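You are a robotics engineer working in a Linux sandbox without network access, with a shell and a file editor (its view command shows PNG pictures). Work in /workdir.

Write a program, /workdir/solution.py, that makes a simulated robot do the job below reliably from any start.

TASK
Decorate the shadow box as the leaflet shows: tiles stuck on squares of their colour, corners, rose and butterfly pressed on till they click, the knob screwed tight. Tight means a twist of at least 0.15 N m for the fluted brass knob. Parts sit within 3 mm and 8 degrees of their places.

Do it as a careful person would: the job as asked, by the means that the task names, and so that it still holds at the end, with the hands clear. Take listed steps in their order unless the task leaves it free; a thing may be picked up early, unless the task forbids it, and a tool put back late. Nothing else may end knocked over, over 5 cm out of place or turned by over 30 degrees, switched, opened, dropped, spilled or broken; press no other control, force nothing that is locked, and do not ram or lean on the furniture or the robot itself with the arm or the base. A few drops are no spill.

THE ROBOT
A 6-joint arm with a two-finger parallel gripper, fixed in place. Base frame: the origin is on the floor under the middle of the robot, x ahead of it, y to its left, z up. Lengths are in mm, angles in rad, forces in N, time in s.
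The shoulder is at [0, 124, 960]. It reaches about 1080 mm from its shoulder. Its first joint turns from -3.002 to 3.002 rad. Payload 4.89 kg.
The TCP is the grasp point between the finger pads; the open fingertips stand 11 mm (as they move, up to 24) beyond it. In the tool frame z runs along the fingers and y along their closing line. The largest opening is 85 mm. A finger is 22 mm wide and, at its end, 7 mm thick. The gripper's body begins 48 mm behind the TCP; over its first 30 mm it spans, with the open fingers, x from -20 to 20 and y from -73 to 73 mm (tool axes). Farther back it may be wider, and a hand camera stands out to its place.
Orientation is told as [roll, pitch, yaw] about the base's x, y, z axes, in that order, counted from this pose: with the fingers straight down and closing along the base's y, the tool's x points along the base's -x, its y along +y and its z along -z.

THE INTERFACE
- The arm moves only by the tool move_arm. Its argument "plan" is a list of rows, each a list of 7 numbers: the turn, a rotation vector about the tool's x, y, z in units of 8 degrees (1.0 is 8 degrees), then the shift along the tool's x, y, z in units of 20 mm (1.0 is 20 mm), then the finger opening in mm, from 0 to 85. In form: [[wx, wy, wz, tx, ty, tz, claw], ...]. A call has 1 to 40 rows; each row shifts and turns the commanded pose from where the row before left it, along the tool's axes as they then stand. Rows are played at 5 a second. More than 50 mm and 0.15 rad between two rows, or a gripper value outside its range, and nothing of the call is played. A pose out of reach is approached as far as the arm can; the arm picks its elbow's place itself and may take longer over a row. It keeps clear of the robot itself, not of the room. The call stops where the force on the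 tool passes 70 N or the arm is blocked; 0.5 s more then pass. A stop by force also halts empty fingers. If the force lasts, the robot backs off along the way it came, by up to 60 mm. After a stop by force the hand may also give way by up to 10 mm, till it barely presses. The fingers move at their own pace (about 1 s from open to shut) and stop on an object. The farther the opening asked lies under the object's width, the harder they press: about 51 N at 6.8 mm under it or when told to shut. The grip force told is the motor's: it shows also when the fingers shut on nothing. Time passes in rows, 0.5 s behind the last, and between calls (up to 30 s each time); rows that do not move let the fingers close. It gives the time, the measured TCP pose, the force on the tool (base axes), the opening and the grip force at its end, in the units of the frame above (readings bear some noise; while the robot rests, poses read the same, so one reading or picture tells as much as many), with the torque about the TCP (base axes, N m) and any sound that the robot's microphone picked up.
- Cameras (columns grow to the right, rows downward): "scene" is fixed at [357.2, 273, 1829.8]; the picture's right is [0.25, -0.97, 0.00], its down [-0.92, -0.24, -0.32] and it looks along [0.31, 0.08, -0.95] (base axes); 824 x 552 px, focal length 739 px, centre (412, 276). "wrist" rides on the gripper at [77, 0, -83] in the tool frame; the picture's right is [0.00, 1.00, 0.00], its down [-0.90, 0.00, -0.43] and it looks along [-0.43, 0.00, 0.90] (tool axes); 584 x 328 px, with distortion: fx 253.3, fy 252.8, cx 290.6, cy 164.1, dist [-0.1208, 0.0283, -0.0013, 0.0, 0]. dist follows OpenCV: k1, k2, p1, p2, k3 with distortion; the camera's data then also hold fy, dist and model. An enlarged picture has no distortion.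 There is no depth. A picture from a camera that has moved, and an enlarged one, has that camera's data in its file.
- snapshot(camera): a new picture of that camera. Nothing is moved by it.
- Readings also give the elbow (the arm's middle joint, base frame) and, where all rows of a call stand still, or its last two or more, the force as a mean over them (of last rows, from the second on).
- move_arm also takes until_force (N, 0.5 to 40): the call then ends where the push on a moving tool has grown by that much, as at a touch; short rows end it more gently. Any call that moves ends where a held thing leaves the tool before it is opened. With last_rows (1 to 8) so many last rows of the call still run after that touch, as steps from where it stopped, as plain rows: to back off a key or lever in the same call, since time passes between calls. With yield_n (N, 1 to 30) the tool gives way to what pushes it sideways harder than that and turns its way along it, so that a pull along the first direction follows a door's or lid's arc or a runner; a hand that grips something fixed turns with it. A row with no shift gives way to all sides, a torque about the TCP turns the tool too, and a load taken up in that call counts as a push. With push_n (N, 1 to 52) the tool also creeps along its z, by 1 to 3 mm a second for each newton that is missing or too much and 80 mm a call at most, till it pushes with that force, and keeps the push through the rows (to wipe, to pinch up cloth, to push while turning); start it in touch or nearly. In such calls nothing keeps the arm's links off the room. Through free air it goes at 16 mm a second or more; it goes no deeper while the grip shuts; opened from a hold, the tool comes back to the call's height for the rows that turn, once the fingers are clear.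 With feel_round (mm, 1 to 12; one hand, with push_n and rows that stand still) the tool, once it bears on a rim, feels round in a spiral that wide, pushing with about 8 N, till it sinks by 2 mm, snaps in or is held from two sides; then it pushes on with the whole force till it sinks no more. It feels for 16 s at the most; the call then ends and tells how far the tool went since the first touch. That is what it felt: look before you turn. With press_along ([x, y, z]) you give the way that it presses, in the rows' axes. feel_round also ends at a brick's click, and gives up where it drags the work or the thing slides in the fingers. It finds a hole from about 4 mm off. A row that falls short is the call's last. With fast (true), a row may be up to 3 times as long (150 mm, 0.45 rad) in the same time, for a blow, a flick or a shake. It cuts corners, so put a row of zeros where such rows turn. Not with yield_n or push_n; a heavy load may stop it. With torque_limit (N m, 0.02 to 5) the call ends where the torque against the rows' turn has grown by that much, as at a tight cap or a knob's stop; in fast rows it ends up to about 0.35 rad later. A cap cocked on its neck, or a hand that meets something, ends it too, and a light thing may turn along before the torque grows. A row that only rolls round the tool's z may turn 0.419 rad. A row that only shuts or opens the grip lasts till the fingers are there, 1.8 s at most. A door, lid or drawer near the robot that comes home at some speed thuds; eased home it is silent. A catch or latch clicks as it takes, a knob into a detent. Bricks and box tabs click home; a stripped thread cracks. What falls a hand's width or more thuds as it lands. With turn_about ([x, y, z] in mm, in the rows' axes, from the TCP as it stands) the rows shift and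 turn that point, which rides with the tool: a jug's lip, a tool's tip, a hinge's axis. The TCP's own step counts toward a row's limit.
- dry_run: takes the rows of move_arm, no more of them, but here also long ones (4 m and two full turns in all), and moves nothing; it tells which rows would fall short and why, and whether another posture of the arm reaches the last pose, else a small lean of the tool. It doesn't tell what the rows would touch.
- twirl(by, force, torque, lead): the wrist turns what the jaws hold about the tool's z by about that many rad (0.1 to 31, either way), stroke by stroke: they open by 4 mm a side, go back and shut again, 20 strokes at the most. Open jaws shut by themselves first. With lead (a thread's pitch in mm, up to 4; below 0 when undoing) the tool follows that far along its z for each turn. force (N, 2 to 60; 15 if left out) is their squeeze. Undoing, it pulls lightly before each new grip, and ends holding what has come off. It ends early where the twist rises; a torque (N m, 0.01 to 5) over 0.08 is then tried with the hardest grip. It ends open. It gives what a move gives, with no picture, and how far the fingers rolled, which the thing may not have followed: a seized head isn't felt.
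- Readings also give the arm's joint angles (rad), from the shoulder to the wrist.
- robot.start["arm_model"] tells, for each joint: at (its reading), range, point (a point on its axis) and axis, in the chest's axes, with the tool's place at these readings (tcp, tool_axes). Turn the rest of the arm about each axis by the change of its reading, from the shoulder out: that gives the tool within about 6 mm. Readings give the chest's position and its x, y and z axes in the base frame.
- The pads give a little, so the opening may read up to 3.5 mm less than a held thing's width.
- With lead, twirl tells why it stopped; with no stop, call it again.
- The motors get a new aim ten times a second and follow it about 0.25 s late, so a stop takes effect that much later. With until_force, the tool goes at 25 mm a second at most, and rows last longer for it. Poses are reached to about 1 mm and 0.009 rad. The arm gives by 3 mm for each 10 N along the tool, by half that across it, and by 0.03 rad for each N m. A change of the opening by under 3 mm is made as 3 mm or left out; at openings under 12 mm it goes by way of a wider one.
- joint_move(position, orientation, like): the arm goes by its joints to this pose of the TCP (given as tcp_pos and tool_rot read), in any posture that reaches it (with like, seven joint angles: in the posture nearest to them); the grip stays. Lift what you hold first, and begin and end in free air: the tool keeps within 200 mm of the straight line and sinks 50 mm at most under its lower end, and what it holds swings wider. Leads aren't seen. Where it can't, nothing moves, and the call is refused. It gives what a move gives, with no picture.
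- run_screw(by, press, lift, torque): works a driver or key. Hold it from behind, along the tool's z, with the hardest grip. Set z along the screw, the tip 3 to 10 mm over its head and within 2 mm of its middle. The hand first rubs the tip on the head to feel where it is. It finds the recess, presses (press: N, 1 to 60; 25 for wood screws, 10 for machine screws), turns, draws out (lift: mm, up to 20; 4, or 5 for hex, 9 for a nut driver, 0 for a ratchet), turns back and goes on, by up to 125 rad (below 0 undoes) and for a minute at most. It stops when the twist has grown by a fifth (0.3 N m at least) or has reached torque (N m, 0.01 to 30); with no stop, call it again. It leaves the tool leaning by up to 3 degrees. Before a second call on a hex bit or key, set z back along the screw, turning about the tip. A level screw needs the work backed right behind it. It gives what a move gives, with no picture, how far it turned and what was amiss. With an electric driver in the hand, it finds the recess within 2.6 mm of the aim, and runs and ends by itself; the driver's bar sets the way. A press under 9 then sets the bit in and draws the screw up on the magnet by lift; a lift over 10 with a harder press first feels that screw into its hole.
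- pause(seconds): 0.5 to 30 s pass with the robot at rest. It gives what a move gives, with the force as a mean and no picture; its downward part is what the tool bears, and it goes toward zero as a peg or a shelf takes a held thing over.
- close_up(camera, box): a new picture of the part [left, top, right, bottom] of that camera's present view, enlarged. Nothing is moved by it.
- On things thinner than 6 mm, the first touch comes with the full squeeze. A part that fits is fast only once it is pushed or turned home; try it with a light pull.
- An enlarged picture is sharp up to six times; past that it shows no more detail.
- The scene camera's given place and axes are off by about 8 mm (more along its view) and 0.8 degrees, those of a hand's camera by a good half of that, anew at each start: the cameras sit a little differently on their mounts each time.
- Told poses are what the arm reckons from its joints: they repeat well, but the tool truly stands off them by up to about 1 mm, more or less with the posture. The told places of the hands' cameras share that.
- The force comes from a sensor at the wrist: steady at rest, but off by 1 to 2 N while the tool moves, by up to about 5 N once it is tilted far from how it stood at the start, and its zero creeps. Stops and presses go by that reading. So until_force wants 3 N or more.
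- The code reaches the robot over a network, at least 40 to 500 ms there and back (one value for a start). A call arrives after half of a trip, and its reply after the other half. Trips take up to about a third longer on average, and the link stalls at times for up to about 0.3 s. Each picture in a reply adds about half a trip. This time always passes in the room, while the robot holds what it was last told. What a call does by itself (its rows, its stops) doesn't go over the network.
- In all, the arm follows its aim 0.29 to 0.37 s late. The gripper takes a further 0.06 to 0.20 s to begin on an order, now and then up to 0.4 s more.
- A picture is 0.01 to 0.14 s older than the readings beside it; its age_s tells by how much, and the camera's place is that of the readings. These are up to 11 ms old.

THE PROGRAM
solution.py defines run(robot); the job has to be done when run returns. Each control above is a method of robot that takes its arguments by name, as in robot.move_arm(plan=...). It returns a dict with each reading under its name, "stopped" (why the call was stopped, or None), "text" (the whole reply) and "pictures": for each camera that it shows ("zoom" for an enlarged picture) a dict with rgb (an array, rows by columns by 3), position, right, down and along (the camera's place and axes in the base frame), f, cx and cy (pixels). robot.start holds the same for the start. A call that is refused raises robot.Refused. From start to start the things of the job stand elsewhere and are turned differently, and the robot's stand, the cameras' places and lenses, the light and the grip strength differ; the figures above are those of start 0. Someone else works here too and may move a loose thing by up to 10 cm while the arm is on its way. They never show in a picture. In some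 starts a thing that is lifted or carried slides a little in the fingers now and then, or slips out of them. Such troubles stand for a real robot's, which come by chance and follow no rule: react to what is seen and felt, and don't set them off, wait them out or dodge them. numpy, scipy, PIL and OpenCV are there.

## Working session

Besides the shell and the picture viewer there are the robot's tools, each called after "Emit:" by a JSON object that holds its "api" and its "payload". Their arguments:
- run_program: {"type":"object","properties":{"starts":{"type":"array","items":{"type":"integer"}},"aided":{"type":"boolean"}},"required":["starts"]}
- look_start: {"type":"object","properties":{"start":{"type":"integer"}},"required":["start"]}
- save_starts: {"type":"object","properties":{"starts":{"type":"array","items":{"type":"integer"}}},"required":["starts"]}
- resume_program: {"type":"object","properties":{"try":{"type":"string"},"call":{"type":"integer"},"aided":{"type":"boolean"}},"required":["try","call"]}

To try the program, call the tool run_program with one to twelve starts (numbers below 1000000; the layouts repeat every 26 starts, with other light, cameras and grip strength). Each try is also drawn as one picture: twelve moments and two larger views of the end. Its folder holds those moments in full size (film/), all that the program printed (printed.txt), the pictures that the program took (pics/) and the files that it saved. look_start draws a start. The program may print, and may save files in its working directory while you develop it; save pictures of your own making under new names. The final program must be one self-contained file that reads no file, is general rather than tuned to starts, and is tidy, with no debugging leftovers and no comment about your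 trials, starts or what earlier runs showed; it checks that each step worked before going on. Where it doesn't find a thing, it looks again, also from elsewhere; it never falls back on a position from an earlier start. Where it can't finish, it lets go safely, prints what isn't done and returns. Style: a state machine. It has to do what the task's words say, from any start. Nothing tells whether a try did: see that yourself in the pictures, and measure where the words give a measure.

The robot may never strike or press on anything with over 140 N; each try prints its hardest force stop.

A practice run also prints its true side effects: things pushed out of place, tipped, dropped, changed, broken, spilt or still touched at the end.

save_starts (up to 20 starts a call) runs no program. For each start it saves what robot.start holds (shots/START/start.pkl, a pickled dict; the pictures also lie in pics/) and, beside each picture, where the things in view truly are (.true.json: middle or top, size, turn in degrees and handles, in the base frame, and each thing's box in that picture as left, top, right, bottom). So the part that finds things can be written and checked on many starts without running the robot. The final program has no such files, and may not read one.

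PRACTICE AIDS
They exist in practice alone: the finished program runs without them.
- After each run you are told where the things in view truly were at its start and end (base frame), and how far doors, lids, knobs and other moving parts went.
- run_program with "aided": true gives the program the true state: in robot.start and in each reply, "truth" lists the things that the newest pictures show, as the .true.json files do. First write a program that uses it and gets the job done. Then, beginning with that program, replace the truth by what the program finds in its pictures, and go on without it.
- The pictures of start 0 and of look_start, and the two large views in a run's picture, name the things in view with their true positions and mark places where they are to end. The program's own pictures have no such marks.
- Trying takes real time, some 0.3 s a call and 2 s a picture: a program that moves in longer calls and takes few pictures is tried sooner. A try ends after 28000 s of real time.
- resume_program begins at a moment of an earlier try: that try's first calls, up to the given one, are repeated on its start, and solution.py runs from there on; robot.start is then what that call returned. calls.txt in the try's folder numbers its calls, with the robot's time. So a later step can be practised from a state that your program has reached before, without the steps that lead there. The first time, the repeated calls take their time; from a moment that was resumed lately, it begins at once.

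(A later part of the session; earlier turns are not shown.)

Emit:
{"api": "run_program", "payload": {"starts": [272,1022,261,260,1001,1033,1068,278,279,280,281,282], "aided": true}}

```text
start 272: the program ran to its end; ended at 1744 s after 999 calls; force stops 0; side effects: none; picture: runs/046_start272/film.png
truly, at the start (base frame, mm): gessoed shadow box middle [570.0, 409.0, 758.0], turned -7.0 degrees; teal pearl tile middle [611.0, 230.0, 739.0], turned -140.0 degrees; pink pearl tile middle [698.0, 232.0, 739.0], turned 12.0 degrees; teal pearl tile middle [653.0, 23.0, 743.0], turned 14.0 degrees; pink pearl tile middle [728.0, 64.0, 743.0], turned -18.0 degrees; teal pearl tile middle [611.0, 51.0, 743.0], turned 94.0 degrees; pink pearl tile middle [604.0, 118.0, 743.0], turned -117.0 degrees; teal pearl tile middle [464.0, 178.0, 743.0], turned -119.0 degrees; pink pearl tile middle [678.0, 162.0, 743.0], turned -69.0 degrees; teal pearl tile middle [705.0, 13.0, 740.0], turned -103.0 degrees; pink pearl tile middle [495.0, 34.0, 743.0], turned 162.0 degrees; filigree corner middle [617.0, 840.0, 736.0], turned -3.0 degrees; filigree corner middle [467.0, 725.0, 744.0], turned 170.0 degrees; filigree corner middle [543.0, 663.0, 744.0], turned 180.0 degrees; brass keyhole trim middle [782.0, 743.0, 734.0], turned 141.0 degrees; fluted brass knob middle [537.0, 831.0, 746.0], turned 146.0 degrees
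truly, at the end (base frame, mm): gessoed shadow box middle [570.0, 411.0, 758.0], turned -7.0 degrees; teal pearl tile middle [475.0, 484.0, 770.0], turned 173.0 degrees; pink pearl tile middle [464.0, 394.0, 770.0], turned -98.0 degrees; teal pearl tile middle [467.0, 424.0, 770.0], turned 83.0 degrees; pink pearl tile middle [471.0, 453.0, 770.0], turned 83.0 degrees; teal pearl tile middle [527.0, 312.0, 770.0], turned 83.0 degrees; pink pearl tile middle [557.0, 309.0, 770.0], turned -96.0 degrees; teal pearl tile middle [587.0, 305.0, 770.0], turned -97.0 degrees; pink pearl tile middle [617.0, 302.0, 770.0], turned -97.0 degrees; teal pearl tile middle [460.0, 364.0, 770.0], turned 83.0 degrees; pink pearl tile middle [498.0, 316.0, 771.0], turned 173.0 degrees; filigree corner middle [456.0, 322.0, 772.0], turned -7.0 degrees; filigree corner middle [683.0, 499.0, 772.0], turned 173.0 degrees; filigree corner middle [481.0, 525.0, 772.0], turned -96.0 degrees; filigree corner middle [658.0, 297.0, 772.0], turned 84.0 degrees; brass keyhole trim middle [582.0, 513.0, 770.0], turned -7.0 degrees
PICK: the arm did not get there (stopped in row 3: the held thing left the tool; the commanded pose is now the measured one)
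The box is decorated.
SCORE ['corn 204.2/89/0']

start 1022: the program ran to its end; ended at 1409 s after 755 calls; force stops 0; side effects: none; picture: runs/046_start1022/film.png
truly, at the start (base frame, mm): gessoed shadow box middle [484.0, 441.0, 758.0], turned -47.0 degrees; teal pearl tile middle [668.0, 375.0, 743.0], turned -25.0 degrees; pink pearl tile middle [631.0, 347.0, 743.0], turned 4.0 degrees; teal pearl tile middle [716.0, 264.0, 743.0], turned 172.0 degrees; pink pearl tile middle [680.0, 143.0, 742.0], turned 139.0 degrees; teal pearl tile middle [687.0, 315.0, 743.0], turned 1.0 degrees; pink pearl tile middle [805.0, 341.0, 743.0], turned 22.0 degrees; teal pearl tile middle [601.0, 186.0, 743.0], turned 33.0 degrees; pink pearl tile middle [552.0, 216.0, 740.0], turned 26.0 degrees; teal pearl tile middle [773.0, 372.0, 743.0], turned -58.0 degrees; pink pearl tile middle [793.0, 426.0, 734.0], turned 136.0 degrees; filigree corner middle [179.0, 653.0, 744.0], turned -45.0 degrees; filigree corner middle [221.0, 612.0, 744.0], turned 45.0 degrees; filigree corner middle [92.0, 717.0, 736.0], turned 121.0 degrees; brass keyhole trim middle [349.0, 817.0, 742.0], turned -175.0 degrees; fluted brass knob middle [194.0, 794.0, 746.0], turned -48.0 degrees
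truly, at the end (base frame, mm): gessoed shadow box middle [483.0, 441.0, 758.0], turned -47.0 degrees; teal pearl tile middle [369.0, 475.0, 771.0], turned -47.0 degrees; pink pearl tile middle [435.0, 537.0, 770.0], turned 43.0 degrees; teal pearl tile middle [413.0, 517.0, 771.0], turned -137.0 degrees; pink pearl tile middle [391.0, 496.0, 770.0], turned -137.0 degrees; teal pearl tile middle [458.0, 557.0, 771.0], turned 43.0 degrees; pink pearl tile middle [368.0, 415.0, 770.0], turned -47.0 degrees; teal pearl tile middle [387.0, 393.0, 770.0], turned 43.0 degrees; pink pearl tile middle [409.0, 371.0, 770.0], turned -47.0 degrees; teal pearl tile middle [428.0, 349.0, 771.0], turned -137.0 degrees; pink pearl tile middle [449.0, 327.0, 770.0], turned 43.0 degrees; filigree corner middle [339.0, 446.0, 772.0], turned -47.0 degrees; filigree corner middle [478.0, 297.0, 772.0], turned 43.0 degrees; filigree corner middle [627.0, 435.0, 772.0], turned 133.0 degrees; filigree corner middle [622.0, 304.0, 745.0], turned 45.0 degrees; brass keyhole trim middle [349.0, 817.0, 742.0], turned -175.0 degrees
FASTEN: the corner does not go down to its seat
LOCATE: no corner lies where one seemed to
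No corner is to be found.
Not done: corner, keyhole trim, knob, rose, butterfly.
SCORE ['corn 204.2/-90/0', 'keyh 371.9/128/0', 'knob 436.0/0/0', 'rose 272.7/-0/0']

start 261: the program ran to its end; ended at 1699 s after 909 calls; force stops 0; side effects: none; picture: runs/046_start261/film.png
truly, at the start (base frame, mm): gessoed shadow box middle [610.0, -34.0, 758.0], turned 98.0 degrees; teal pearl tile middle [558.0, -219.0, 740.0], turned -31.0 degrees; pink pearl tile middle [517.0, -233.0, 743.0], turned 95.0 degrees; teal pearl tile middle [824.0, -291.0, 734.0], turned -175.0 degrees; pink pearl tile middle [745.0, -425.0, 742.0], turned -80.0 degrees; teal pearl tile middle [746.0, -319.0, 743.0], turned -105.0 degrees; pink pearl tile middle [549.0, -296.0, 743.0], turned -85.0 degrees; teal pearl tile middle [668.0, -244.0, 743.0], turned -173.0 degrees; pink pearl tile middle [496.0, -343.0, 740.0], turned 115.0 degrees; teal pearl tile middle [653.0, -405.0, 743.0], turned 71.0 degrees; pink pearl tile middle [728.0, -376.0, 743.0], turned 142.0 degrees; filigree corner middle [540.0, 290.0, 744.0], turned -90.0 degrees; filigree corner middle [687.0, 254.0, 744.0], turned 72.0 degrees; filigree corner middle [511.0, 368.0, 736.0], turned 113.0 degrees; filigree corner middle [608.0, 251.0, 744.0], turned 128.0 degrees; brass keyhole trim middle [769.0, 246.0, 742.0], turned 81.0 degrees
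truly, at the end (base frame, mm): gessoed shadow box middle [610.0, -35.0, 758.0], turned 98.0 degrees; teal pearl tile middle [626.0, -137.0, 771.0], turned 98.0 degrees; pink pearl tile middle [721.0, -79.0, 770.0], turned 98.0 degrees; teal pearl tile middle [717.0, -50.0, 770.0], turned 8.0 degrees; pink pearl tile middle [656.0, -132.0, 771.0], turned 8.0 degrees; teal pearl tile middle [565.0, -145.0, 770.0], turned -82.0 degrees; pink pearl tile middle [704.0, 38.0, 770.0], turned -82.0 degrees; teal pearl tile middle [708.0, 10.0, 771.0], turned -172.0 degrees; pink pearl tile middle [713.0, -21.0, 770.0], turned 9.0 degrees; teal pearl tile middle [685.0, -128.0, 770.0], turned 98.0 degrees; pink pearl tile middle [596.0, -141.0, 771.0], turned -172.0 degrees; filigree corner middle [495.0, 51.0, 772.0], turned -81.0 degrees; filigree corner middle [696.0, 81.0, 772.0], turned -172.0 degrees; filigree corner middle [726.0, -121.0, 772.0], turned 98.0 degrees; filigree corner middle [524.0, -151.0, 772.0], turned 8.0 degrees; brass keyhole trim middle [508.0, -50.0, 770.0], turned 98.0 degrees
The box is decorated.
SCORE ok
TILT [72] [1, 2, 2, 1, 1, 1, 1, 1, 1, 1]

start 260: the program ran to its end; ended at 1848 s after 971 calls; force stops 0; side effects: none; picture: runs/046_start260/film.png
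truly, at the start (base frame, mm): gessoed shadow box middle [673.0, 339.0, 758.0], turned -92.0 degrees; teal pearl tile middle [536.0, 57.0, 734.0], turned -75.0 degrees; pink pearl tile middle [779.0, 154.0, 743.0], turned 111.0 degrees; teal pearl tile middle [611.0, 66.0, 743.0], turned 127.0 degrees; pink pearl tile middle [810.0, -17.0, 743.0], turned -69.0 degrees; teal pearl tile middle [790.0, 66.0, 743.0], turned -69.0 degrees; pink pearl tile middle [614.0, 10.0, 743.0], turned 95.0 degrees; teal pearl tile middle [679.0, 167.0, 743.0], turned 75.0 degrees; pink pearl tile middle [788.0, 110.0, 743.0], turned 36.0 degrees; teal pearl tile middle [674.0, 81.0, 743.0], turned 56.0 degrees; pink pearl tile middle [768.0, -45.0, 738.0], turned 151.0 degrees; filigree corner middle [616.0, 559.0, 744.0], turned -60.0 degrees; filigree corner middle [606.0, 664.0, 744.0], turned 151.0 degrees; filigree corner middle [741.0, 772.0, 736.0], turned -137.0 degrees; filigree corner middle [559.0, 753.0, 737.0], turned 26.0 degrees; brass keyhole trim middle [795.0, 630.0, 742.0], turned -90.0 degrees
truly, at the end (base frame, mm): gessoed shadow box middle [673.0, 339.0, 758.0], turned -93.0 degrees; teal pearl tile middle [570.0, 314.0, 770.0], turned -3.0 degrees; pink pearl tile middle [571.0, 343.0, 771.0], turned 88.0 degrees; teal pearl tile middle [738.0, 438.0, 771.0], turned 87.0 degrees; pink pearl tile middle [649.0, 442.0, 771.0], turned -93.0 degrees; teal pearl tile middle [678.0, 441.0, 771.0], turned -93.0 degrees; pink pearl tile middle [568.0, 283.0, 770.0], turned 87.0 degrees; teal pearl tile middle [572.0, 374.0, 771.0], turned 177.0 degrees; pink pearl tile middle [573.0, 403.0, 770.0], turned 87.0 degrees; teal pearl tile middle [620.0, 444.0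, 771.0], turned 88.0 degrees; pink pearl tile middle [709.0, 439.0, 770.0], turned 87.0 degrees; filigree corner middle [576.0, 445.0, 772.0], turned -92.0 degrees; filigree corner middle [771.0, 232.0, 772.0], turned 86.0 degrees; filigree corner middle [780.0, 436.0, 772.0], turned 177.0 degrees; filigree corner middle [567.0, 242.0, 772.0], turned -3.0 degrees; brass keyhole trim middle [776.0, 334.0, 770.0], turned -93.0 degrees
LOCATE: no knob lies where one seemed to
LOCATE: no knob lies where one seemed to
The box is decorated.
SCORE ok
TILT [62] [2, 2, 1, 2, 1, 1, 1, 2, 2, 2]

start 1001: the program ran to its end; ended at 1771 s after 984 calls; force stops 0; side effects: none; picture: runs/046_start1001/film.png
truly, at the start (base frame, mm): gessoed shadow box middle [657.0, -82.0, 758.0], turned -2.0 degrees; teal pearl tile middle [720.0, -288.0, 743.0], turned -116.0 degrees; pink pearl tile middle [661.0, -323.0, 743.0], turned 152.0 degrees; teal pearl tile middle [821.0, -486.0, 740.0], turned -61.0 degrees; pink pearl tile middle [599.0, -444.0, 743.0], turned 5.0 degrees; teal pearl tile middle [808.0, -397.0, 743.0], turned 59.0 degrees; pink pearl tile middle [836.0, -353.0, 740.0], turned -71.0 degrees; teal pearl tile middle [792.0, -312.0, 743.0], turned -154.0 degrees; pink pearl tile middle [538.0, -414.0, 738.0], turned 170.0 degrees; teal pearl tile middle [716.0, -403.0, 743.0], turned 53.0 degrees; pink pearl tile middle [604.0, -383.0, 743.0], turned -30.0 degrees; filigree corner middle [552.0, 271.0, 746.0], turned -2.0 degrees; filigree corner middle [729.0, 324.0, 736.0], turned 96.0 degrees; filigree corner middle [627.0, 245.0, 744.0], turned 161.0 degrees; filigree corner middle [542.0, 146.0, 742.0], turned 26.0 degrees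; brass keyhole trim middle [758.0, 130.0, 742.0], turned 40.0 degrees
truly, at the end (base frame, mm): gessoed shadow box middle [656.0, -80.0, 758.0], turned -2.0 degrees; teal pearl tile middle [682.0, -184.0, 770.0], turned -93.0 degrees; pink pearl tile middle [712.0, -185.0, 770.0], turned 178.0 degrees; teal pearl tile middle [556.0, -15.0, 771.0], turned -93.0 degrees; pink pearl tile middle [554.0, -45.0, 771.0], turned 87.0 degrees; teal pearl tile middle [553.0, -76.0, 770.0], turned -3.0 degrees; pink pearl tile middle [652.0, -183.0, 770.0], turned -93.0 degrees; teal pearl tile middle [621.0, -181.0, 771.0], turned 177.0 degrees; pink pearl tile middle [552.0, -106.0, 770.0], turned 88.0 degrees; teal pearl tile middle [550.0, -136.0, 770.0], turned 87.0 degrees; pink pearl tile middle [592.0, -180.0, 770.0], turned -2.0 degrees; filigree corner middle [550.0, -178.0, 772.0], turned -4.0 degrees; filigree corner middle [753.0, -187.0, 772.0], turned 88.0 degrees; filigree corner middle [762.0, 17.0, 772.0], turned 179.0 degrees; filigree corner middle [558.0, 26.0, 772.0], turned -92.0 degrees; brass keyhole trim middle [660.0, 23.0, 770.0], turned -2.0 degrees
PICK: the pink tile is not where it was
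The box is decorated.
SCORE ok
TILT [72] [1, 1, 1, 2, 2, 1, 2, 1, 1, 1]

start 1033: the program ran to its end; ended at 1756 s after 927 calls; force stops 0; side effects: none; picture: runs/046_start1033/film.png
truly, at the start (base frame, mm): gessoed shadow box middle [515.0, 382.0, 758.0], turned -9.0 degrees; teal pearl tile middle [641.0, 195.0, 743.0], turned -86.0 degrees; pink pearl tile middle [383.0, 158.0, 734.0], turned 178.0 degrees; teal pearl tile middle [665.0, 58.0, 743.0], turned -101.0 degrees; pink pearl tile middle [424.0, 105.0, 743.0], turned 142.0 degrees; teal pearl tile middle [700.0, 140.0, 734.0], turned 124.0 degrees; pink pearl tile middle [538.0, 137.0, 743.0], turned -168.0 degrees; teal pearl tile middle [549.0, 200.0, 743.0], turned -60.0 degrees; pink pearl tile middle [467.0, 208.0, 743.0], turned 9.0 degrees; teal pearl tile middle [647.0, 127.0, 743.0], turned -27.0 degrees; pink pearl tile middle [548.0, 37.0, 743.0], turned 101.0 degrees; filigree corner middle [419.0, 718.0, 744.0], turned 60.0 degrees; filigree corner middle [395.0, 616.0, 744.0], turned 169.0 degrees; filigree corner middle [572.0, 738.0, 744.0], turned -40.0 degrees; filigree corner middle [486.0, 834.0, 736.0], turned 50.0 degrees; brass keyhole trim middle [645.0, 680.0, 742.0], turned -90.0 degrees
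truly, at the end (base frame, mm): gessoed shadow box middle [512.0, 382.0, 758.0], turned -9.0 degrees; teal pearl tile middle [466.0, 286.0, 770.0], turned -100.0 degrees; pink pearl tile middle [414.0, 429.0, 770.0], turned -99.0 degrees; teal pearl tile middle [410.0, 400.0, 771.0], turned -9.0 degrees; pink pearl tile middle [555.0, 271.0, 771.0], turned 170.0 degrees; teal pearl tile middle [419.0, 458.0, 770.0], turned 171.0 degrees; pink pearl tile middle [496.0, 281.0, 771.0], turned 170.0 degrees; teal pearl tile middle [525.0, 276.0, 771.0], turned -99.0 degrees; pink pearl tile middle [406.0, 370.0, 770.0], turned 80.0 degrees; teal pearl tile middle [401.0, 339.0, 771.0], turned -9.0 degrees; pink pearl tile middle [436.0, 291.0, 770.0], turned 81.0 degrees; filigree corner middle [596.0, 265.0, 772.0], turned 82.0 degrees; filigree corner middle [629.0, 466.0, 772.0], turned 172.0 degrees; filigree corner middle [427.0, 499.0, 772.0], turned -99.0 degrees; filigree corner middle [394.0, 298.0, 772.0], turned -9.0 degrees; brass keyhole trim middle [528.0, 484.0, 770.0], turned -9.0 degrees
The box is decorated.
SCORE ok
TILT [72] [1, 2, 2, 2, 1, 2, 1, 1, 1, 1]

start 1068: the program ran to its end; ended at 1746 s after 925 calls; force stops 0; side effects: none; picture: runs/046_start1068/film.png
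truly, at the start (base frame, mm): gessoed shadow box middle [563.0, 370.0, 758.0], turned -87.0 degrees; teal pearl tile middle [638.0, 115.0, 743.0], turned -120.0 degrees; pink pearl tile middle [679.0, 162.0, 743.0], turned 87.0 degrees; teal pearl tile middle [750.0, 77.0, 734.0], turned -108.0 degrees; pink pearl tile middle [699.0, 101.0, 743.0], turned -107.0 degrees; teal pearl tile middle [466.0, -11.0, 743.0], turned -14.0 degrees; pink pearl tile middle [691.0, -4.0, 743.0], turned -69.0 degrees; teal pearl tile middle [557.0, 183.0, 739.0], turned 154.0 degrees; pink pearl tile middle [444.0, 150.0, 740.0], turned 0.0 degrees; teal pearl tile middle [599.0, -28.0, 743.0], turned -134.0 degrees; pink pearl tile middle [701.0, 59.0, 743.0], turned 164.0 degrees; filigree corner middle [630.0, 782.0, 736.0], turned 45.0 degrees; filigree corner middle [562.0, 696.0, 744.0], turned 96.0 degrees; filigree corner middle [428.0, 562.0, 740.0], turned 173.0 degrees; filigree corner middle [500.0, 609.0, 744.0], turned -168.0 degrees; brass keyhole trim middle [757.0, 664.0, 739.0], turned 144.0 degrees
truly, at the end (base frame, mm): gessoed shadow box middle [563.0, 371.0, 758.0], turned -88.0 degrees; teal pearl tile middle [618.0, 477.0, 771.0], turned -88.0 degrees; pink pearl tile middle [461.0, 368.0, 770.0], turned 93.0 degrees; teal pearl tile middle [461.0, 337.0, 770.0], turned 2.0 degrees; pink pearl tile middle [462.0, 308.0, 771.0], turned -178.0 degrees; teal pearl tile middle [558.0, 474.0, 771.0], turned 2.0 degrees; pink pearl tile middle [456.0, 428.0, 770.0], turned 3.0 degrees; teal pearl tile middle [458.0, 398.0, 770.0], turned -178.0 degrees; pink pearl tile middle [529.0, 473.0, 771.0], turned 3.0 degrees; teal pearl tile middle [499.0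, 472.0, 770.0], turned -88.0 degrees; pink pearl tile middle [588.0, 476.0, 771.0], turned -178.0 degrees; filigree corner middle [465.0, 265.0, 772.0], turned 3.0 degrees; filigree corner middle [669.0, 273.0, 772.0], turned 93.0 degrees; filigree corner middle [660.0, 477.0, 772.0], turned -177.0 degrees; filigree corner middle [457.0, 469.0, 772.0], turned -86.0 degrees; brass keyhole trim middle [666.0, 375.0, 770.0], turned -87.0 degrees
PICK: the teal tile is not where it was
The box is decorated.
SCORE ok
TILT [72] [1, 1, 1, 2, 2, 2, 1, 1, 1, 1]

start 278: the program ran to its end; ended at 1751 s after 962 calls; force stops 0; side effects: none; picture: runs/046_start278/film.png
truly, at the start (base frame, mm): gessoed shadow box middle [564.0, 405.0, 758.0], turned -89.0 degrees; teal pearl tile middle [437.0, 89.0, 738.0], turned -173.0 degrees; pink pearl tile middle [438.0, 206.0, 739.0], turned 30.0 degrees; teal pearl tile middle [653.0, 73.0, 743.0], turned -140.0 degrees; pink pearl tile middle [717.0, 104.0, 743.0], turned -65.0 degrees; teal pearl tile middle [627.0, 13.0, 740.0], turned -55.0 degrees; pink pearl tile middle [668.0, 141.0, 743.0], turned -50.0 degrees; teal pearl tile middle [614.0, 224.0, 741.0], turned 169.0 degrees; pink pearl tile middle [577.0, 164.0, 743.0], turned 55.0 degrees; teal pearl tile middle [490.0, 82.0, 743.0], turned 173.0 degrees; pink pearl tile middle [532.0, 124.0, 743.0], turned -81.0 degrees; filigree corner middle [444.0, 662.0, 744.0], turned 88.0 degrees; filigree corner middle [631.0, 648.0, 744.0], turned 129.0 degrees; filigree corner middle [489.0, 816.0, 736.0], turned -156.0 degrees; filigree corner middle [574.0, 766.0, 744.0], turned -98.0 degrees; brass keyhole trim middle [745.0, 682.0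, 740.0], turned -5.0 degrees
truly, at the end (base frame, mm): gessoed shadow box middle [563.0, 407.0, 758.0], turned -89.0 degrees; teal pearl tile middle [502.0, 510.0, 770.0], turned -179.0 degrees; pink pearl tile middle [459.0, 466.0, 771.0], turned 91.0 degrees; teal pearl tile middle [621.0, 512.0, 770.0], turned -179.0 degrees; pink pearl tile middle [460.0, 405.0, 770.0], turned 1.0 degrees; teal pearl tile middle [561.0, 511.0, 770.0], turned 1.0 degrees; pink pearl tile middle [532.0, 511.0, 771.0], turned -89.0 degrees; teal pearl tile middle [460.0, 436.0, 770.0], turned 91.0 degrees; pink pearl tile middle [591.0, 512.0, 770.0], turned 1.0 degrees; teal pearl tile middle [462.0, 376.0, 770.0], turned -179.0 degrees; pink pearl tile middle [462.0, 345.0, 770.0], turned 1.0 degrees; filigree corner middle [667.0, 307.0, 772.0], turned 92.0 degrees; filigree corner middle [463.0, 304.0, 772.0], turned 1.0 degrees; filigree corner middle [663.0, 512.0, 772.0], turned -179.0 degrees; filigree corner middle [460.0, 508.0, 772.0], turned -87.0 degrees; brass keyhole trim middle [667.0, 410.0, 770.0], turned -89.0 degrees
The box is decorated.
SCORE ok
TILT stopped stopped in row 7: the held thing left the tool; the commande
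TILT [66] [1, 2, 1, 2, 1, 1, 1, 1, 2, 1]

start 279: the program ran to its end; ended at 1901 s after 927 calls; force stops 0; side effects: none; picture: runs/046_start279/film.png
truly, at the start (base frame, mm): gessoed shadow box middle [515.0, 382.0, 758.0], turned -9.0 degrees; teal pearl tile middle [641.0, 195.0, 743.0], turned -86.0 degrees; pink pearl tile middle [384.0, 158.0, 734.0], turned 178.0 degrees; teal pearl tile middle [665.0, 58.0, 743.0], turned -101.0 degrees; pink pearl tile middle [424.0, 105.0, 743.0], turned 142.0 degrees; teal pearl tile middle [700.0, 140.0, 734.0], turned 124.0 degrees; pink pearl tile middle [538.0, 137.0, 743.0], turned -168.0 degrees; teal pearl tile middle [549.0, 200.0, 743.0], turned -60.0 degrees; pink pearl tile middle [467.0, 208.0, 743.0], turned 9.0 degrees; teal pearl tile middle [647.0, 127.0, 743.0], turned -27.0 degrees; pink pearl tile middle [548.0, 37.0, 743.0], turned 101.0 degrees; filigree corner middle [419.0, 718.0, 744.0], turned 60.0 degrees; filigree corner middle [395.0, 615.0, 744.0], turned 169.0 degrees; filigree corner middle [572.0, 738.0, 744.0], turned -40.0 degrees; filigree corner middle [487.0, 834.0, 736.0], turned 50.0 degrees; brass keyhole trim middle [645.0, 680.0, 742.0], turned -90.0 degrees
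truly, at the end (base frame, mm): gessoed shadow box middle [512.0, 381.0, 758.0], turned -9.0 degrees; teal pearl tile middle [466.0, 286.0, 771.0], turned -99.0 degrees; pink pearl tile middle [415.0, 427.0, 771.0], turned -99.0 degrees; teal pearl tile middle [410.0, 398.0, 770.0], turned -9.0 degrees; pink pearl tile middle [555.0, 270.0, 771.0], turned 171.0 degrees; teal pearl tile middle [420.0, 457.0, 770.0], turned 171.0 degrees; pink pearl tile middle [496.0, 279.0, 770.0], turned 171.0 degrees; teal pearl tile middle [526.0, 275.0, 771.0], turned -99.0 degrees; pink pearl tile middle [406.0, 368.0, 770.0], turned 81.0 degrees; teal pearl tile middle [401.0, 339.0, 771.0], turned -9.0 degrees; pink pearl tile middle [437.0, 290.0, 770.0], turned 81.0 degrees; filigree corner middle [597.0, 264.0, 772.0], turned 82.0 degrees; filigree corner middle [629.0, 466.0, 772.0], turned 172.0 degrees; filigree corner middle [428.0, 498.0, 772.0], turned -98.0 degrees; filigree corner middle [395.0, 297.0, 772.0], turned -9.0 degrees; brass keyhole trim middle [528.0, 483.0, 770.0], turned -9.0 degrees
The box is decorated.
SCORE ok
TILT [73] [1, 1, 1, 1, 1, 1, 2, 1, 1, 1]

start 280: the program ran to its end; ended at 2118 s after 1077 calls; force stops 1, the hardest at 70 N; side effects: none; picture: runs/046_start280/film.png
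truly, at the start (base frame, mm): gessoed shadow box middle [558.0, 392.0, 758.0], turned -91.0 degrees; teal pearl tile middle [506.0, 215.0, 743.0], turned -175.0 degrees; pink pearl tile middle [573.0, 215.0, 743.0], turned 64.0 degrees; teal pearl tile middle [641.0, 114.0, 743.0], turned 156.0 degrees; pink pearl tile middle [710.0, 135.0, 743.0], turned -37.0 degrees; teal pearl tile middle [467.0, 67.0, 743.0], turned -95.0 degrees; pink pearl tile middle [594.0, 40.0, 743.0], turned -161.0 degrees; teal pearl tile middle [482.0, 173.0, 743.0], turned -1.0 degrees; pink pearl tile middle [618.0, 219.0, 743.0], turned -62.0 degrees; teal pearl tile middle [590.0, 87.0, 743.0], turned -90.0 degrees; pink pearl tile middle [514.0, 3.0, 734.0], turned 170.0 degrees; filigree corner middle [461.0, 671.0, 744.0], turned -38.0 degrees; filigree corner middle [545.0, 835.0, 736.0], turned 75.0 degrees; filigree corner middle [543.0, 663.0, 744.0], turned -180.0 degrees; brass keyhole trim middle [739.0, 726.0, 740.0], turned 117.0 degrees; fluted brass knob middle [619.0, 819.0, 746.0], turned -179.0 degrees
truly, at the end (base frame, mm): gessoed shadow box middle [557.0, 393.0, 758.0], turned -91.0 degrees; teal pearl tile middle [454.0, 366.0, 770.0], turned -92.0 degrees; pink pearl tile middle [455.0, 395.0, 770.0], turned 88.0 degrees; teal pearl tile middle [455.0, 425.0, 770.0], turned -91.0 degrees; pink pearl tile middle [590.0, 496.0, 771.0], turned -1.0 degrees; teal pearl tile middle [499.0, 498.0, 771.0], turned -91.0 degrees; pink pearl tile middle [529.0, 497.0, 771.0], turned 178.0 degrees; teal pearl tile middle [618.0, 495.0, 770.0], turned -1.0 degrees; pink pearl tile middle [454.0, 336.0, 770.0], turned -91.0 degrees; teal pearl tile middle [559.0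, 497.0, 771.0], turned -91.0 degrees; pink pearl tile middle [456.0, 455.0, 770.0], turned -91.0 degrees; filigree corner middle [457.0, 497.0, 772.0], turned -91.0 degrees; filigree corner middle [658.0, 289.0, 772.0], turned 88.0 degrees; filigree corner middle [454.0, 293.0, 772.0], turned -2.0 degrees; filigree corner middle [661.0, 493.0, 772.0], turned 180.0 degrees; brass keyhole trim middle [660.0, 391.0, 770.0], turned -91.0 degrees
PICK: the corner is not where it was
PICK: the fingers did not get the keyhole trim
PICK: the fingers did not get the keyhole trim
PICK: the fingers did not get the keyhole trim
PICK: the fingers did not get the keyhole trim
PICK: the fingers did not get the keyhole trim
PICK: the fingers did not get the keyhole trim
DRAG: the fingers cannot get at the keyhole trim
PICK: the fingers did not get the keyhole trim
The box is decorated.
SCORE ok
TILT [66] [1, 1, 1, 1, 1, 1, 1, 1, 1, 2]

start 281: the program ran to its end; ended at 1714 s after 938 calls; force stops 0; side effects: none; picture: runs/046_start281/film.png
truly, at the start (base frame, mm): gessoed shadow box middle [619.0, 154.0, 758.0], turned -85.0 degrees; teal pearl tile middle [491.0, -198.0, 739.0], turned 170.0 degrees; pink pearl tile middle [611.0, -50.0, 743.0], turned -80.0 degrees; teal pearl tile middle [556.0, -199.0, 743.0], turned -68.0 degrees; pink pearl tile middle [735.0, -108.0, 743.0], turned -98.0 degrees; teal pearl tile middle [788.0, -167.0, 740.0], turned -59.0 degrees; pink pearl tile middle [746.0, -228.0, 743.0], turned 39.0 degrees; teal pearl tile middle [492.0, -85.0, 740.0], turned -56.0 degrees; pink pearl tile middle [680.0, -22.0, 739.0], turned -92.0 degrees; teal pearl tile middle [625.0, -238.0, 740.0], turned 139.0 degrees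; pink pearl tile middle [549.0, -249.0, 734.0], turned -16.0 degrees; filigree corner middle [480.0, 447.0, 740.0], turned 106.0 degrees; filigree corner middle [582.0, 578.0, 736.0], turned 145.0 degrees; filigree corner middle [675.0, 528.0, 745.0], turned -138.0 degrees; filigree corner middle [589.0, 416.0, 744.0], turned -57.0 degrees; brass keyhole trim middle [847.0, 479.0, 734.0], turned 14.0 degrees
truly, at the end (base frame, mm): gessoed shadow box middle [617.0, 154.0, 758.0], turned -85.0 degrees; teal pearl tile middle [549.0, 252.0, 771.0], turned -175.0 degrees; pink pearl tile middle [639.0, 259.0, 771.0], turned -85.0 degrees; teal pearl tile middle [512.0, 175.0, 770.0], turned 5.0 degrees; pink pearl tile middle [579.0, 254.0, 770.0], turned -85.0 degrees; teal pearl tile middle [654.0, 325.0, 740.0], turned 90.0 degrees; pink pearl tile middle [515.0, 145.0, 770.0], turned 4.0 degrees; teal pearl tile middle [518.0, 115.0, 770.0], turned 5.0 degrees; pink pearl tile middle [510.0, 205.0, 770.0], turned 95.0 degrees; teal pearl tile middle [609.0, 257.0, 770.0], turned -176.0 degrees; pink pearl tile middle [520.0, 85.0, 770.0], turned 4.0 degrees; filigree corner middle [524.0, 44.0, 772.0], turned 4.0 degrees; filigree corner middle [727.0, 61.0, 772.0], turned 95.0 degrees; filigree corner middle [711.0, 264.0, 772.0], turned -175.0 degrees; filigree corner middle [507.0, 247.0, 772.0], turned -85.0 degrees; brass keyhole trim middle [720.0, 163.0, 770.0], turned -86.0 degrees
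The box is decorated.
SCORE ok
TILT [72] [1, 1, 1, 1, 29, 1, 1, 1, 1, 1]

start 282: the program ran to its end; ended at 1932 s after 1048 calls; force stops 0; side effects: none; picture: runs/046_start282/film.png
truly, at the start (base frame, mm): gessoed shadow box middle [513.0, 438.0, 758.0], turned -88.0 degrees; teal pearl tile middle [472.0, 262.0, 743.0], turned -27.0 degrees; pink pearl tile middle [407.0, 233.0, 743.0], turned -2.0 degrees; teal pearl tile middle [642.0, 142.0, 743.0], turned 3.0 degrees; pink pearl tile middle [510.0, 79.0, 743.0], turned 162.0 degrees; teal pearl tile middle [672.0, 192.0, 743.0], turned 91.0 degrees; pink pearl tile middle [642.0, 83.0, 743.0], turned 86.0 degrees; teal pearl tile middle [447.0, 220.0, 743.0], turned 26.0 degrees; pink pearl tile middle [389.0, 168.0, 734.0], turned -90.0 degrees; teal pearl tile middle [627.0, 186.0, 743.0], turned -20.0 degrees; pink pearl tile middle [593.0, 59.0, 739.0], turned 14.0 degrees; filigree corner middle [435.0, 785.0, 744.0], turned -90.0 degrees; filigree corner middle [498.0, 667.0, 744.0], turned 48.0 degrees; filigree corner middle [440.0, 878.0, 736.0], turned -77.0 degrees; filigree corner middle [530.0, 764.0, 744.0], turned 119.0 degrees; brass keyhole trim middle [672.0, 779.0, 742.0], turned 104.0 degrees
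truly, at the end (base frame, mm): gessoed shadow box middle [513.0, 438.0, 758.0], turned -88.0 degrees; teal pearl tile middle [411.0, 404.0, 770.0], turned 2.0 degrees; pink pearl tile middle [538.0, 542.0, 770.0], turned 2.0 degrees; teal pearl tile middle [509.0, 541.0, 771.0], turned 2.0 degrees; pink pearl tile middle [479.0, 540.0, 770.0], turned -177.0 degrees; teal pearl tile middle [569.0, 544.0, 770.0], turned 92.0 degrees; pink pearl tile middle [407.0, 494.0, 770.0], turned 92.0 degrees; teal pearl tile middle [409.0, 464.0, 770.0], turned 92.0 degrees; pink pearl tile middle [409.0, 435.0, 770.0], turned 2.0 degrees; teal pearl tile middle [449.0, 539.0, 771.0], turned 2.0 degrees; pink pearl tile middle [411.0, 374.0, 771.0], turned -177.0 degrees; filigree corner middle [610.0, 544.0, 772.0], turned -177.0 degrees; filigree corner middle [415.0, 332.0, 772.0], turned 3.0 degrees; filigree corner middle [407.0, 536.0, 772.0], turned -86.0 degrees; filigree corner middle [619.0, 340.0, 772.0], turned 93.0 degrees; brass keyhole trim middle [615.0, 442.0, 770.0], turned -88.0 degrees
tool got)
RECOVER: the arm did not get there (stopped in row 6: the force on the tool changed by as much as was asked; the commanded pose now lies on the row's line, as far along as the tool got)
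RECOVER: the arm did not get there (stopped in row 7: the force on the tool changed by as much as was asked; the commanded pose now lies on the row's line, as far along as the tool got)
RECOVER: the arm did not get there (stopped in row 6: the force on the tool changed by as much as was asked; the commanded pose now lies on the row's line, as far along as the tool got)
RECOVER: the arm did not get there (stopped in row 6: the force on the tool changed by as much as was asked; the commanded pose now lies on the row's line, as far along as the tool got)
RECOVER: the arm did not get there (stopped in row 6: the force on the tool changed by as much as was asked; the commanded pose now lies on the row's line, as far along as the tool got)
RECOVER: the arm did not get there (stopped in row 7: the force on the tool changed by as much as was asked; the commanded pose now lies on the row's line, as far along as the tool got)
RECOVER: the arm did not get there (stopped in row 7: the force on the tool changed by as much as was asked; the commanded pose now lies on the row's line, as far along as the tool got)
RECOVER: the arm did not get there (stopped in row 6: the force on the tool changed by as much as was asked; the commanded pose now lies on the row's line, as far along as the tool got)
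RECOVER: the arm did not get there (stopped in row 6: the force on the tool changed by as much as was asked; the commanded pose now lies on the row's line, as far along as the tool got)
RECOVER: the arm did not get there (stopped in row 7: the force on the tool changed by as much as was asked; the commanded pose now lies on the row's line, as far along as the tool got)
RECOVER: the arm did not get there (stopped in row 6: the force on the tool changed by as much as was asked; the commanded pose now lies on the row's line, as far along as the tool got)
RECOVER: the arm did not get there (stopped in row 7: the force on the tool changed by as much as was asked; the commanded pose now lies on the row's line, as far along as the tool got)
RECOVER: the arm did not get there (stopped in row 7: the force on the tool changed by as much as was asked; the commanded pose now lies on the row's line, as far along as the tool got)
The box is decorated.
SCORE ok
TILT [66] [1, 1, 1, 1, 1, 1, 1, 1, 1, 1]
```

```bash
cd /workdir; ls; wc -l src/*.py; ls runs 2>/dev/null | tail -15; cat dev/build.sh; cat dev/brief.sh; cat dev/sub.py
```

```text
__pycache__
dev
log.txt
pics
runs
shots
solution.py
src
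start0
tmp
   97 src/10_geometry.py
  143 src/20_kit.py
  199 src/30_arm.py
   99 src/40_pictures.py
  145 src/50_finding.py
  102 src/60_fitting.py
   76 src/65_poses.py
  131 src/70_terrain.py
  236 src/75_planning.py
  220 src/80_eyes.py
  194 src/85_hand.py
  281 src/90_job.py
 1923 total
040_start275
040_start276
040_start277
046_start1001
046_start1022
046_start1033
046_start1068
046_start260
046_start261
046_start272
046_start278
046_start279
046_start280
046_start281
046_start282
cd /workdir; cat src/*.py dev/hook.py > solution.py; python -m py_compile solution.py && echo built
# brief.sh RUN from to
sed -n "${2:-1},${3:-400}p" /workdir/runs/$1/log.txt | grep -v "survey #\|BOX_TOP\|PIN agree\|  bear \|boards\|calibrate" | sed 's/d(tool)//; s/ agree//; s/_SHAPE//; s/  */ /g; s/Setback//; s/| truth d/|/' | cut -c1-${4:-140}
def sub(f,*pairs):
    import glob
    f=glob.glob('/workdir/src/'+f+'*')[0] if f[0].isdigit() else f
    s=open(f).read()
    for a,b in zip(pairs[::2],pairs[1::2]):
        if isinstance(a,tuple):
            i=s.index(a[0]); j=s.index(a[1],i+1) if a[1] else len(s); s=s[:i]+b+s[j:]
        else:
            assert a in s,(f,a); s=s.replace(a,b)
    open(f,'w').write(s)
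```

```bash
cd /workdir; cat src/90_job.py
```

```text
# ---------------------------------------------------------------- the job

PATIENCE = 180  # states gone through for one place before giving up
SURE = 2.0  # the score of a part that the robot itself has just put somewhere
PARKINGS = ((0, 200), (0.6, 200), (-0.1, 400), (-0.7, 200))  # the hand's bearing and height, from the shoulder
ORNAMENT_SIDE = ((-70, 330), (130, 330))
TILE_SIDE = ((130, -300), (-70, -300))
ELSEWHERE = ((-60, 0), (-40, 450), (240, -340), (240, 330))


class State(Enum):
    FIND_BOX = auto()
    MAKE_WAY = auto()
    SURVEY = auto()
    CHOOSE = auto()
    SEARCH = auto()
    LOCATE = auto()
    DRAG = auto()
    PICK = auto()
    LAY_DOWN = auto()
    AIM = auto()
    FASTEN = auto()
    PRESS = auto()
    RESCREW = auto()
    CHECK = auto()
    REVIEW = auto()
    RECOVER = auto()
    LEAVE = auto()
    DONE = auto()


class Job:
    """The state machine: each state is a method that gives the next state."""

    def __init__(self, robot):
        self.robot = robot
        self.arm = Arm(robot)
        self.bench = Bench(np.eye(4), np.eye(4))
        self.planner = Planner(self.arm, self.bench)
        self.eyes = Eyes(robot, self.arm, self.bench, self.planner)
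        self.hand = Hand(robot, self.arm, self.planner)
        self.part = self.place = self.way_round = self.last_grip = None
        self.effort = 0
        self.searches = 0
        self.troubles = []
        self.unreviewed = []
        self.parkings = list(PARKINGS)

    def run(self):
        state = State.FIND_BOX
        while state is not State.DONE:
            self.effort += 1
            if self.effort > PATIENCE:
                state = State.LEAVE
            try:
                state = getattr(self, state.name.lower())()
            except (Setback, self.robot.Refused) as why:
                print(f"{state.name}: {why}")
                state = State.DONE if state is State.LEAVE else State.RECOVER
        missing = [place.kind.name for place in self.bench.places if not place.done]
        print(f"Not done: {', '.join(missing) or 'anything'}." if missing or not self.bench.places
              else "The box is decorated.")

    @property
    def seat(self):
        """The pose that the present part is to have."""
        return self.bench.box @ self.way_round

    def open_places(self, kind=None):
        """The empty places of the leaflet's present step."""
        places = [place for place in self.bench.places if not place.done]
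        return [place for place in places if place.step == places[0].step and kind in (None, place.kind)]

    def trouble_with(self, part):
        """How often an attempt at this part, as it now lies, has failed."""
        changes = [difference(other.pose, part.pose) for other in self.troubles if other.kind is part.kind]
        if part.kind is TRIM:
            changes = [change for change in changes if abs(wrap(change[5], np.pi)) < 0.2]
        return sum(np.linalg.norm(change[:2]) < 15 for change in changes)

    def find_box(self):
        if not self.eyes.find_box():
            return State.MAKE_WAY
        colours = self.eyes.study_box()
        self.eyes.study_boards()
        self.bench.places = leaflet(colours)
        self.unreviewed = [place for place in self.bench.places if place.kind.tile]
        return State.SURVEY

    def make_way(self):
        """The arm may hide the box from the fixed camera: it is drawn in, each time to another side."""
        arm = self.arm
        if not self.parkings:
            print("The box is not in sight.")
            return State.LEAVE
        bearing, rise = self.parkings.pop(0)
        parked = arm.kinematics.pose(arm.kinematics.base + 380 * heading(bearing) + rise * UP, -UP, 0)
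        arm.move(self.planner.above(arm.aim, max(parked[2, 3] - arm.aim[2, 3], 0)), parked, step=25.0)
        return State.FIND_BOX

    def survey(self):
        for x, y in ORNAMENT_SIDE + TILE_SIDE:
            self.eyes.survey(apply(self.bench.desk, (x, y, 0)))
        return State.CHOOSE

    def choose(self):
        self.part = None
        if not self.open_places():
            return State.REVIEW if self.unreviewed else State.LEAVE
        parts = [part for part in self.bench.loose
                 if self.open_places(part.kind) and part.score > LIKELY and self.trouble_with(part) < 4]
        if not parts:
            return State.SEARCH
        self.part = max(parts, key=lambda part: part.score - 0.3 * self.trouble_with(part))
        return State.LOCATE

    def search(self):
        sides = TILE_SIDE + ELSEWHERE + ORNAMENT_SIDE
        looks = list(product((0, 1.4, -1.4), sides if self.open_places()[0].kind.tile else sides[::-1]))
        if self.searches == len(looks):
            print(f"No {self.open_places()[0].kind.name} is to be found.")
            return State.LEAVE
        turn, (x, y) = looks[self.searches]
        self.searches += 1
        if self.searches % len(sides) == 0:
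            self.troubles = []
        self.eyes.survey(apply(self.bench.desk, (x, y, 0)), turn, {place.kind for place in self.open_places()})
        return State.CHOOSE

    def locate(self):
        self.arm.claw = 85.0
        self.eyes.locate(self.part, self.trouble_with(self.part))
        return State.PICK

    def drag(self):
        part = self.part
        tool, point, step = self.planner.drag(part)
        self.hand.drag(tool, point, step)
        self.troubles.append(Part(part.kind, part.pose))
        part.pose, part.score = slid(part.pose, point, step), SURE
        return State.CHOOSE

    def pick(self):
        part, kind = self.part, self.part.kind
        tool = self.planner.grasp(part, self.open_places(kind))
        if tool is None or self.trouble_with(part) == 2:
            return State.DRAG
        opening = opening_for(kind, inverse(tool) @ part.pose)
        self.hand.reach_for(tool, opening)
        seen, agreement = self.eyes.glance(*kind.face, part.pose, turns=kind.symmetry <= 4)
        if agreement < 0.5 or np.linalg.norm(seen[:3, 3] - part.pose[:3, 3]) > 3:
            raise Setback(f"the {kind.name} is not where it was")
        self.hand.take(kind, seen @ inverse(part.pose) @ tool, seen)
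        self.bench.loose.remove(part)
        level = tilt_of(part.pose) < (0.13 if part.score == SURE else 0.01)
        askew = opening > kind.width + 3 * GAP
        return State.AIM if kind.tile or level and not askew else State.LAY_DOWN

    def lay_down(self):
        self.bench.loose.append(Part(self.part.kind, self.hand.lay_down(), SURE))
        return State.CHOOSE

    def aim(self):
        hand, kind, fixed = self.hand, self.part.kind, self.bench.fixed()
        options = [(cost, seat, place) for place in self.open_places(kind)
                   for cost, seat in self.planner.seatings(place, hand.held, fixed)]
        if not options or lean_of(hand.held) > STRAIGHT:
            return State.LAY_DOWN
        _, self.way_round, self.place = min(options, key=lambda option: option[0])
        tool = self.seat @ inverse(hand.held)
        hand.carry(self.planner.above(tool @ frame((0, 32, 0) if kind is TRIM else (-18, 0, 0)), 55))
        box = self.eyes.box_near(self.place)
        if box is None:
            self.eyes.find_box_again(hand.load)
            return State.AIM
        self.bench.box = self.eyes.box_by_mark(box, self.place)
        held, agreement = self.eyes.in_hand(kind, hand.held)
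        if agreement < 0.5:
            raise Setback(f"the {kind.name} has slid in the fingers")
        hand.held = held
        return State.FASTEN

    def fasten(self):
        hand, kind = self.hand, self.part.kind
        if not kind.tile:
            hand.put_on(self.seat, self.place.entry)
        elif not hand.set_tile(self.seat):
            return State.AIM
        if kind is KNOB:
            hand.screw()
        elif kind in CLICKS:
            hand.press_home()
            self.arm.bear(TOUCH)
        self.part.pose, self.last_grip = self.seat, self.arm.pose
        if kind is TRIM or kind in CLICKS and hand.clicked:
            hand.let_go()
            return State.CHECK
        hand.let_go(kind.shape.height - kind.floor + 12)
        return State.PRESS

    def press(self):
        hand, kind = self.hand, self.part.kind
        excess = hand.press_with_fingertips(self.seat)
        if kind in CLICKS and not hand.clicked:
            raise Setback(f"the {kind.name} does not click")
        if excess > 2.8 and kind is KNOB:
            return State.RESCREW
        if excess > 2.8:
            raise Setback(f"the {kind.name} stands too high")
        return State.CHECK

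    def rescrew(self):
        self.effort += PATIENCE // 3
        self.hand.screw_again(self.last_grip)
        self.hand.let_go()
        return State.PRESS

    def check(self):
        self.verify(2.3 if self.part.kind.tile else 4)
        self.place.done = True
        self.effort = self.searches = 0
        return State.CHOOSE

    def review(self):
        """Tiles are only glued on, so each is looked at again after all the pressing and turning."""
        self.place = self.unreviewed.pop()
        self.way_round = self.place.seat
        self.eyes.overlook(self.seat[:3, 3])
        self.part, self.place.done = Part(self.place.kind, self.seat), False
        self.verify(3.2)
        self.place.done = True
        return State.CHOOSE

    def verify(self, tolerance):
        """Makes sure that the present part shows in its place."""
        kind = self.part.kind
        box = self.eyes.box_near(self.place)
        if box is None:
            self.eyes.find_box_again(NOTHING)
        else:
            self.bench.box = box
        seen, agreement = self.eyes.on_seat(kind, self.seat)
        error = difference(seen, self.seat)
        if np.linalg.norm(error[:3]) > tolerance or abs(error[5]) > np.radians(7) or agreement < 0.2:
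            if agreement > 0.3:
                self.bench.loose.append(Part(kind, seen, SURE))
                self.part = None
            raise Setback(f"the {kind.name} does not sit in its place")

    def recover(self):
        arm, hand, part = self.arm, self.hand, self.part
        if not self.bench.places:
            return State.MAKE_WAY
        if part is not None:
            last_seen = part.pose if hand.held is None else arm.pose @ hand.held
            if hand.holding:
                hand.lift()
                self.lay_down()
            else:
                self.troubles.append(Part(part.kind, part.pose))
                hand.let_go()
            self.part, arm.claw = None, 85.0
            self.eyes.survey(last_seen[:3, 3], lost={place.kind for place in self.open_places()})
        return State.CHOOSE

    def leave(self):
        arm, hand = self.arm, self.hand
        if hand.holding:
            try:
                hand.lay_down()
            except Setback:
                arm.feel((self.bench.desk[2, 3] - arm.pose[2, 3]) * UP, TOUCH, step=3.0)
        hand.let_go()
        if self.bench.places:
            over_front = apply(self.bench.desk, (-120, 0, 280))
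            arm.move(*self.planner.route(arm.kinematics.pose(over_front, -UP, 0)))
        return State.DONE


def run(robot):
    Job(robot).run()
```

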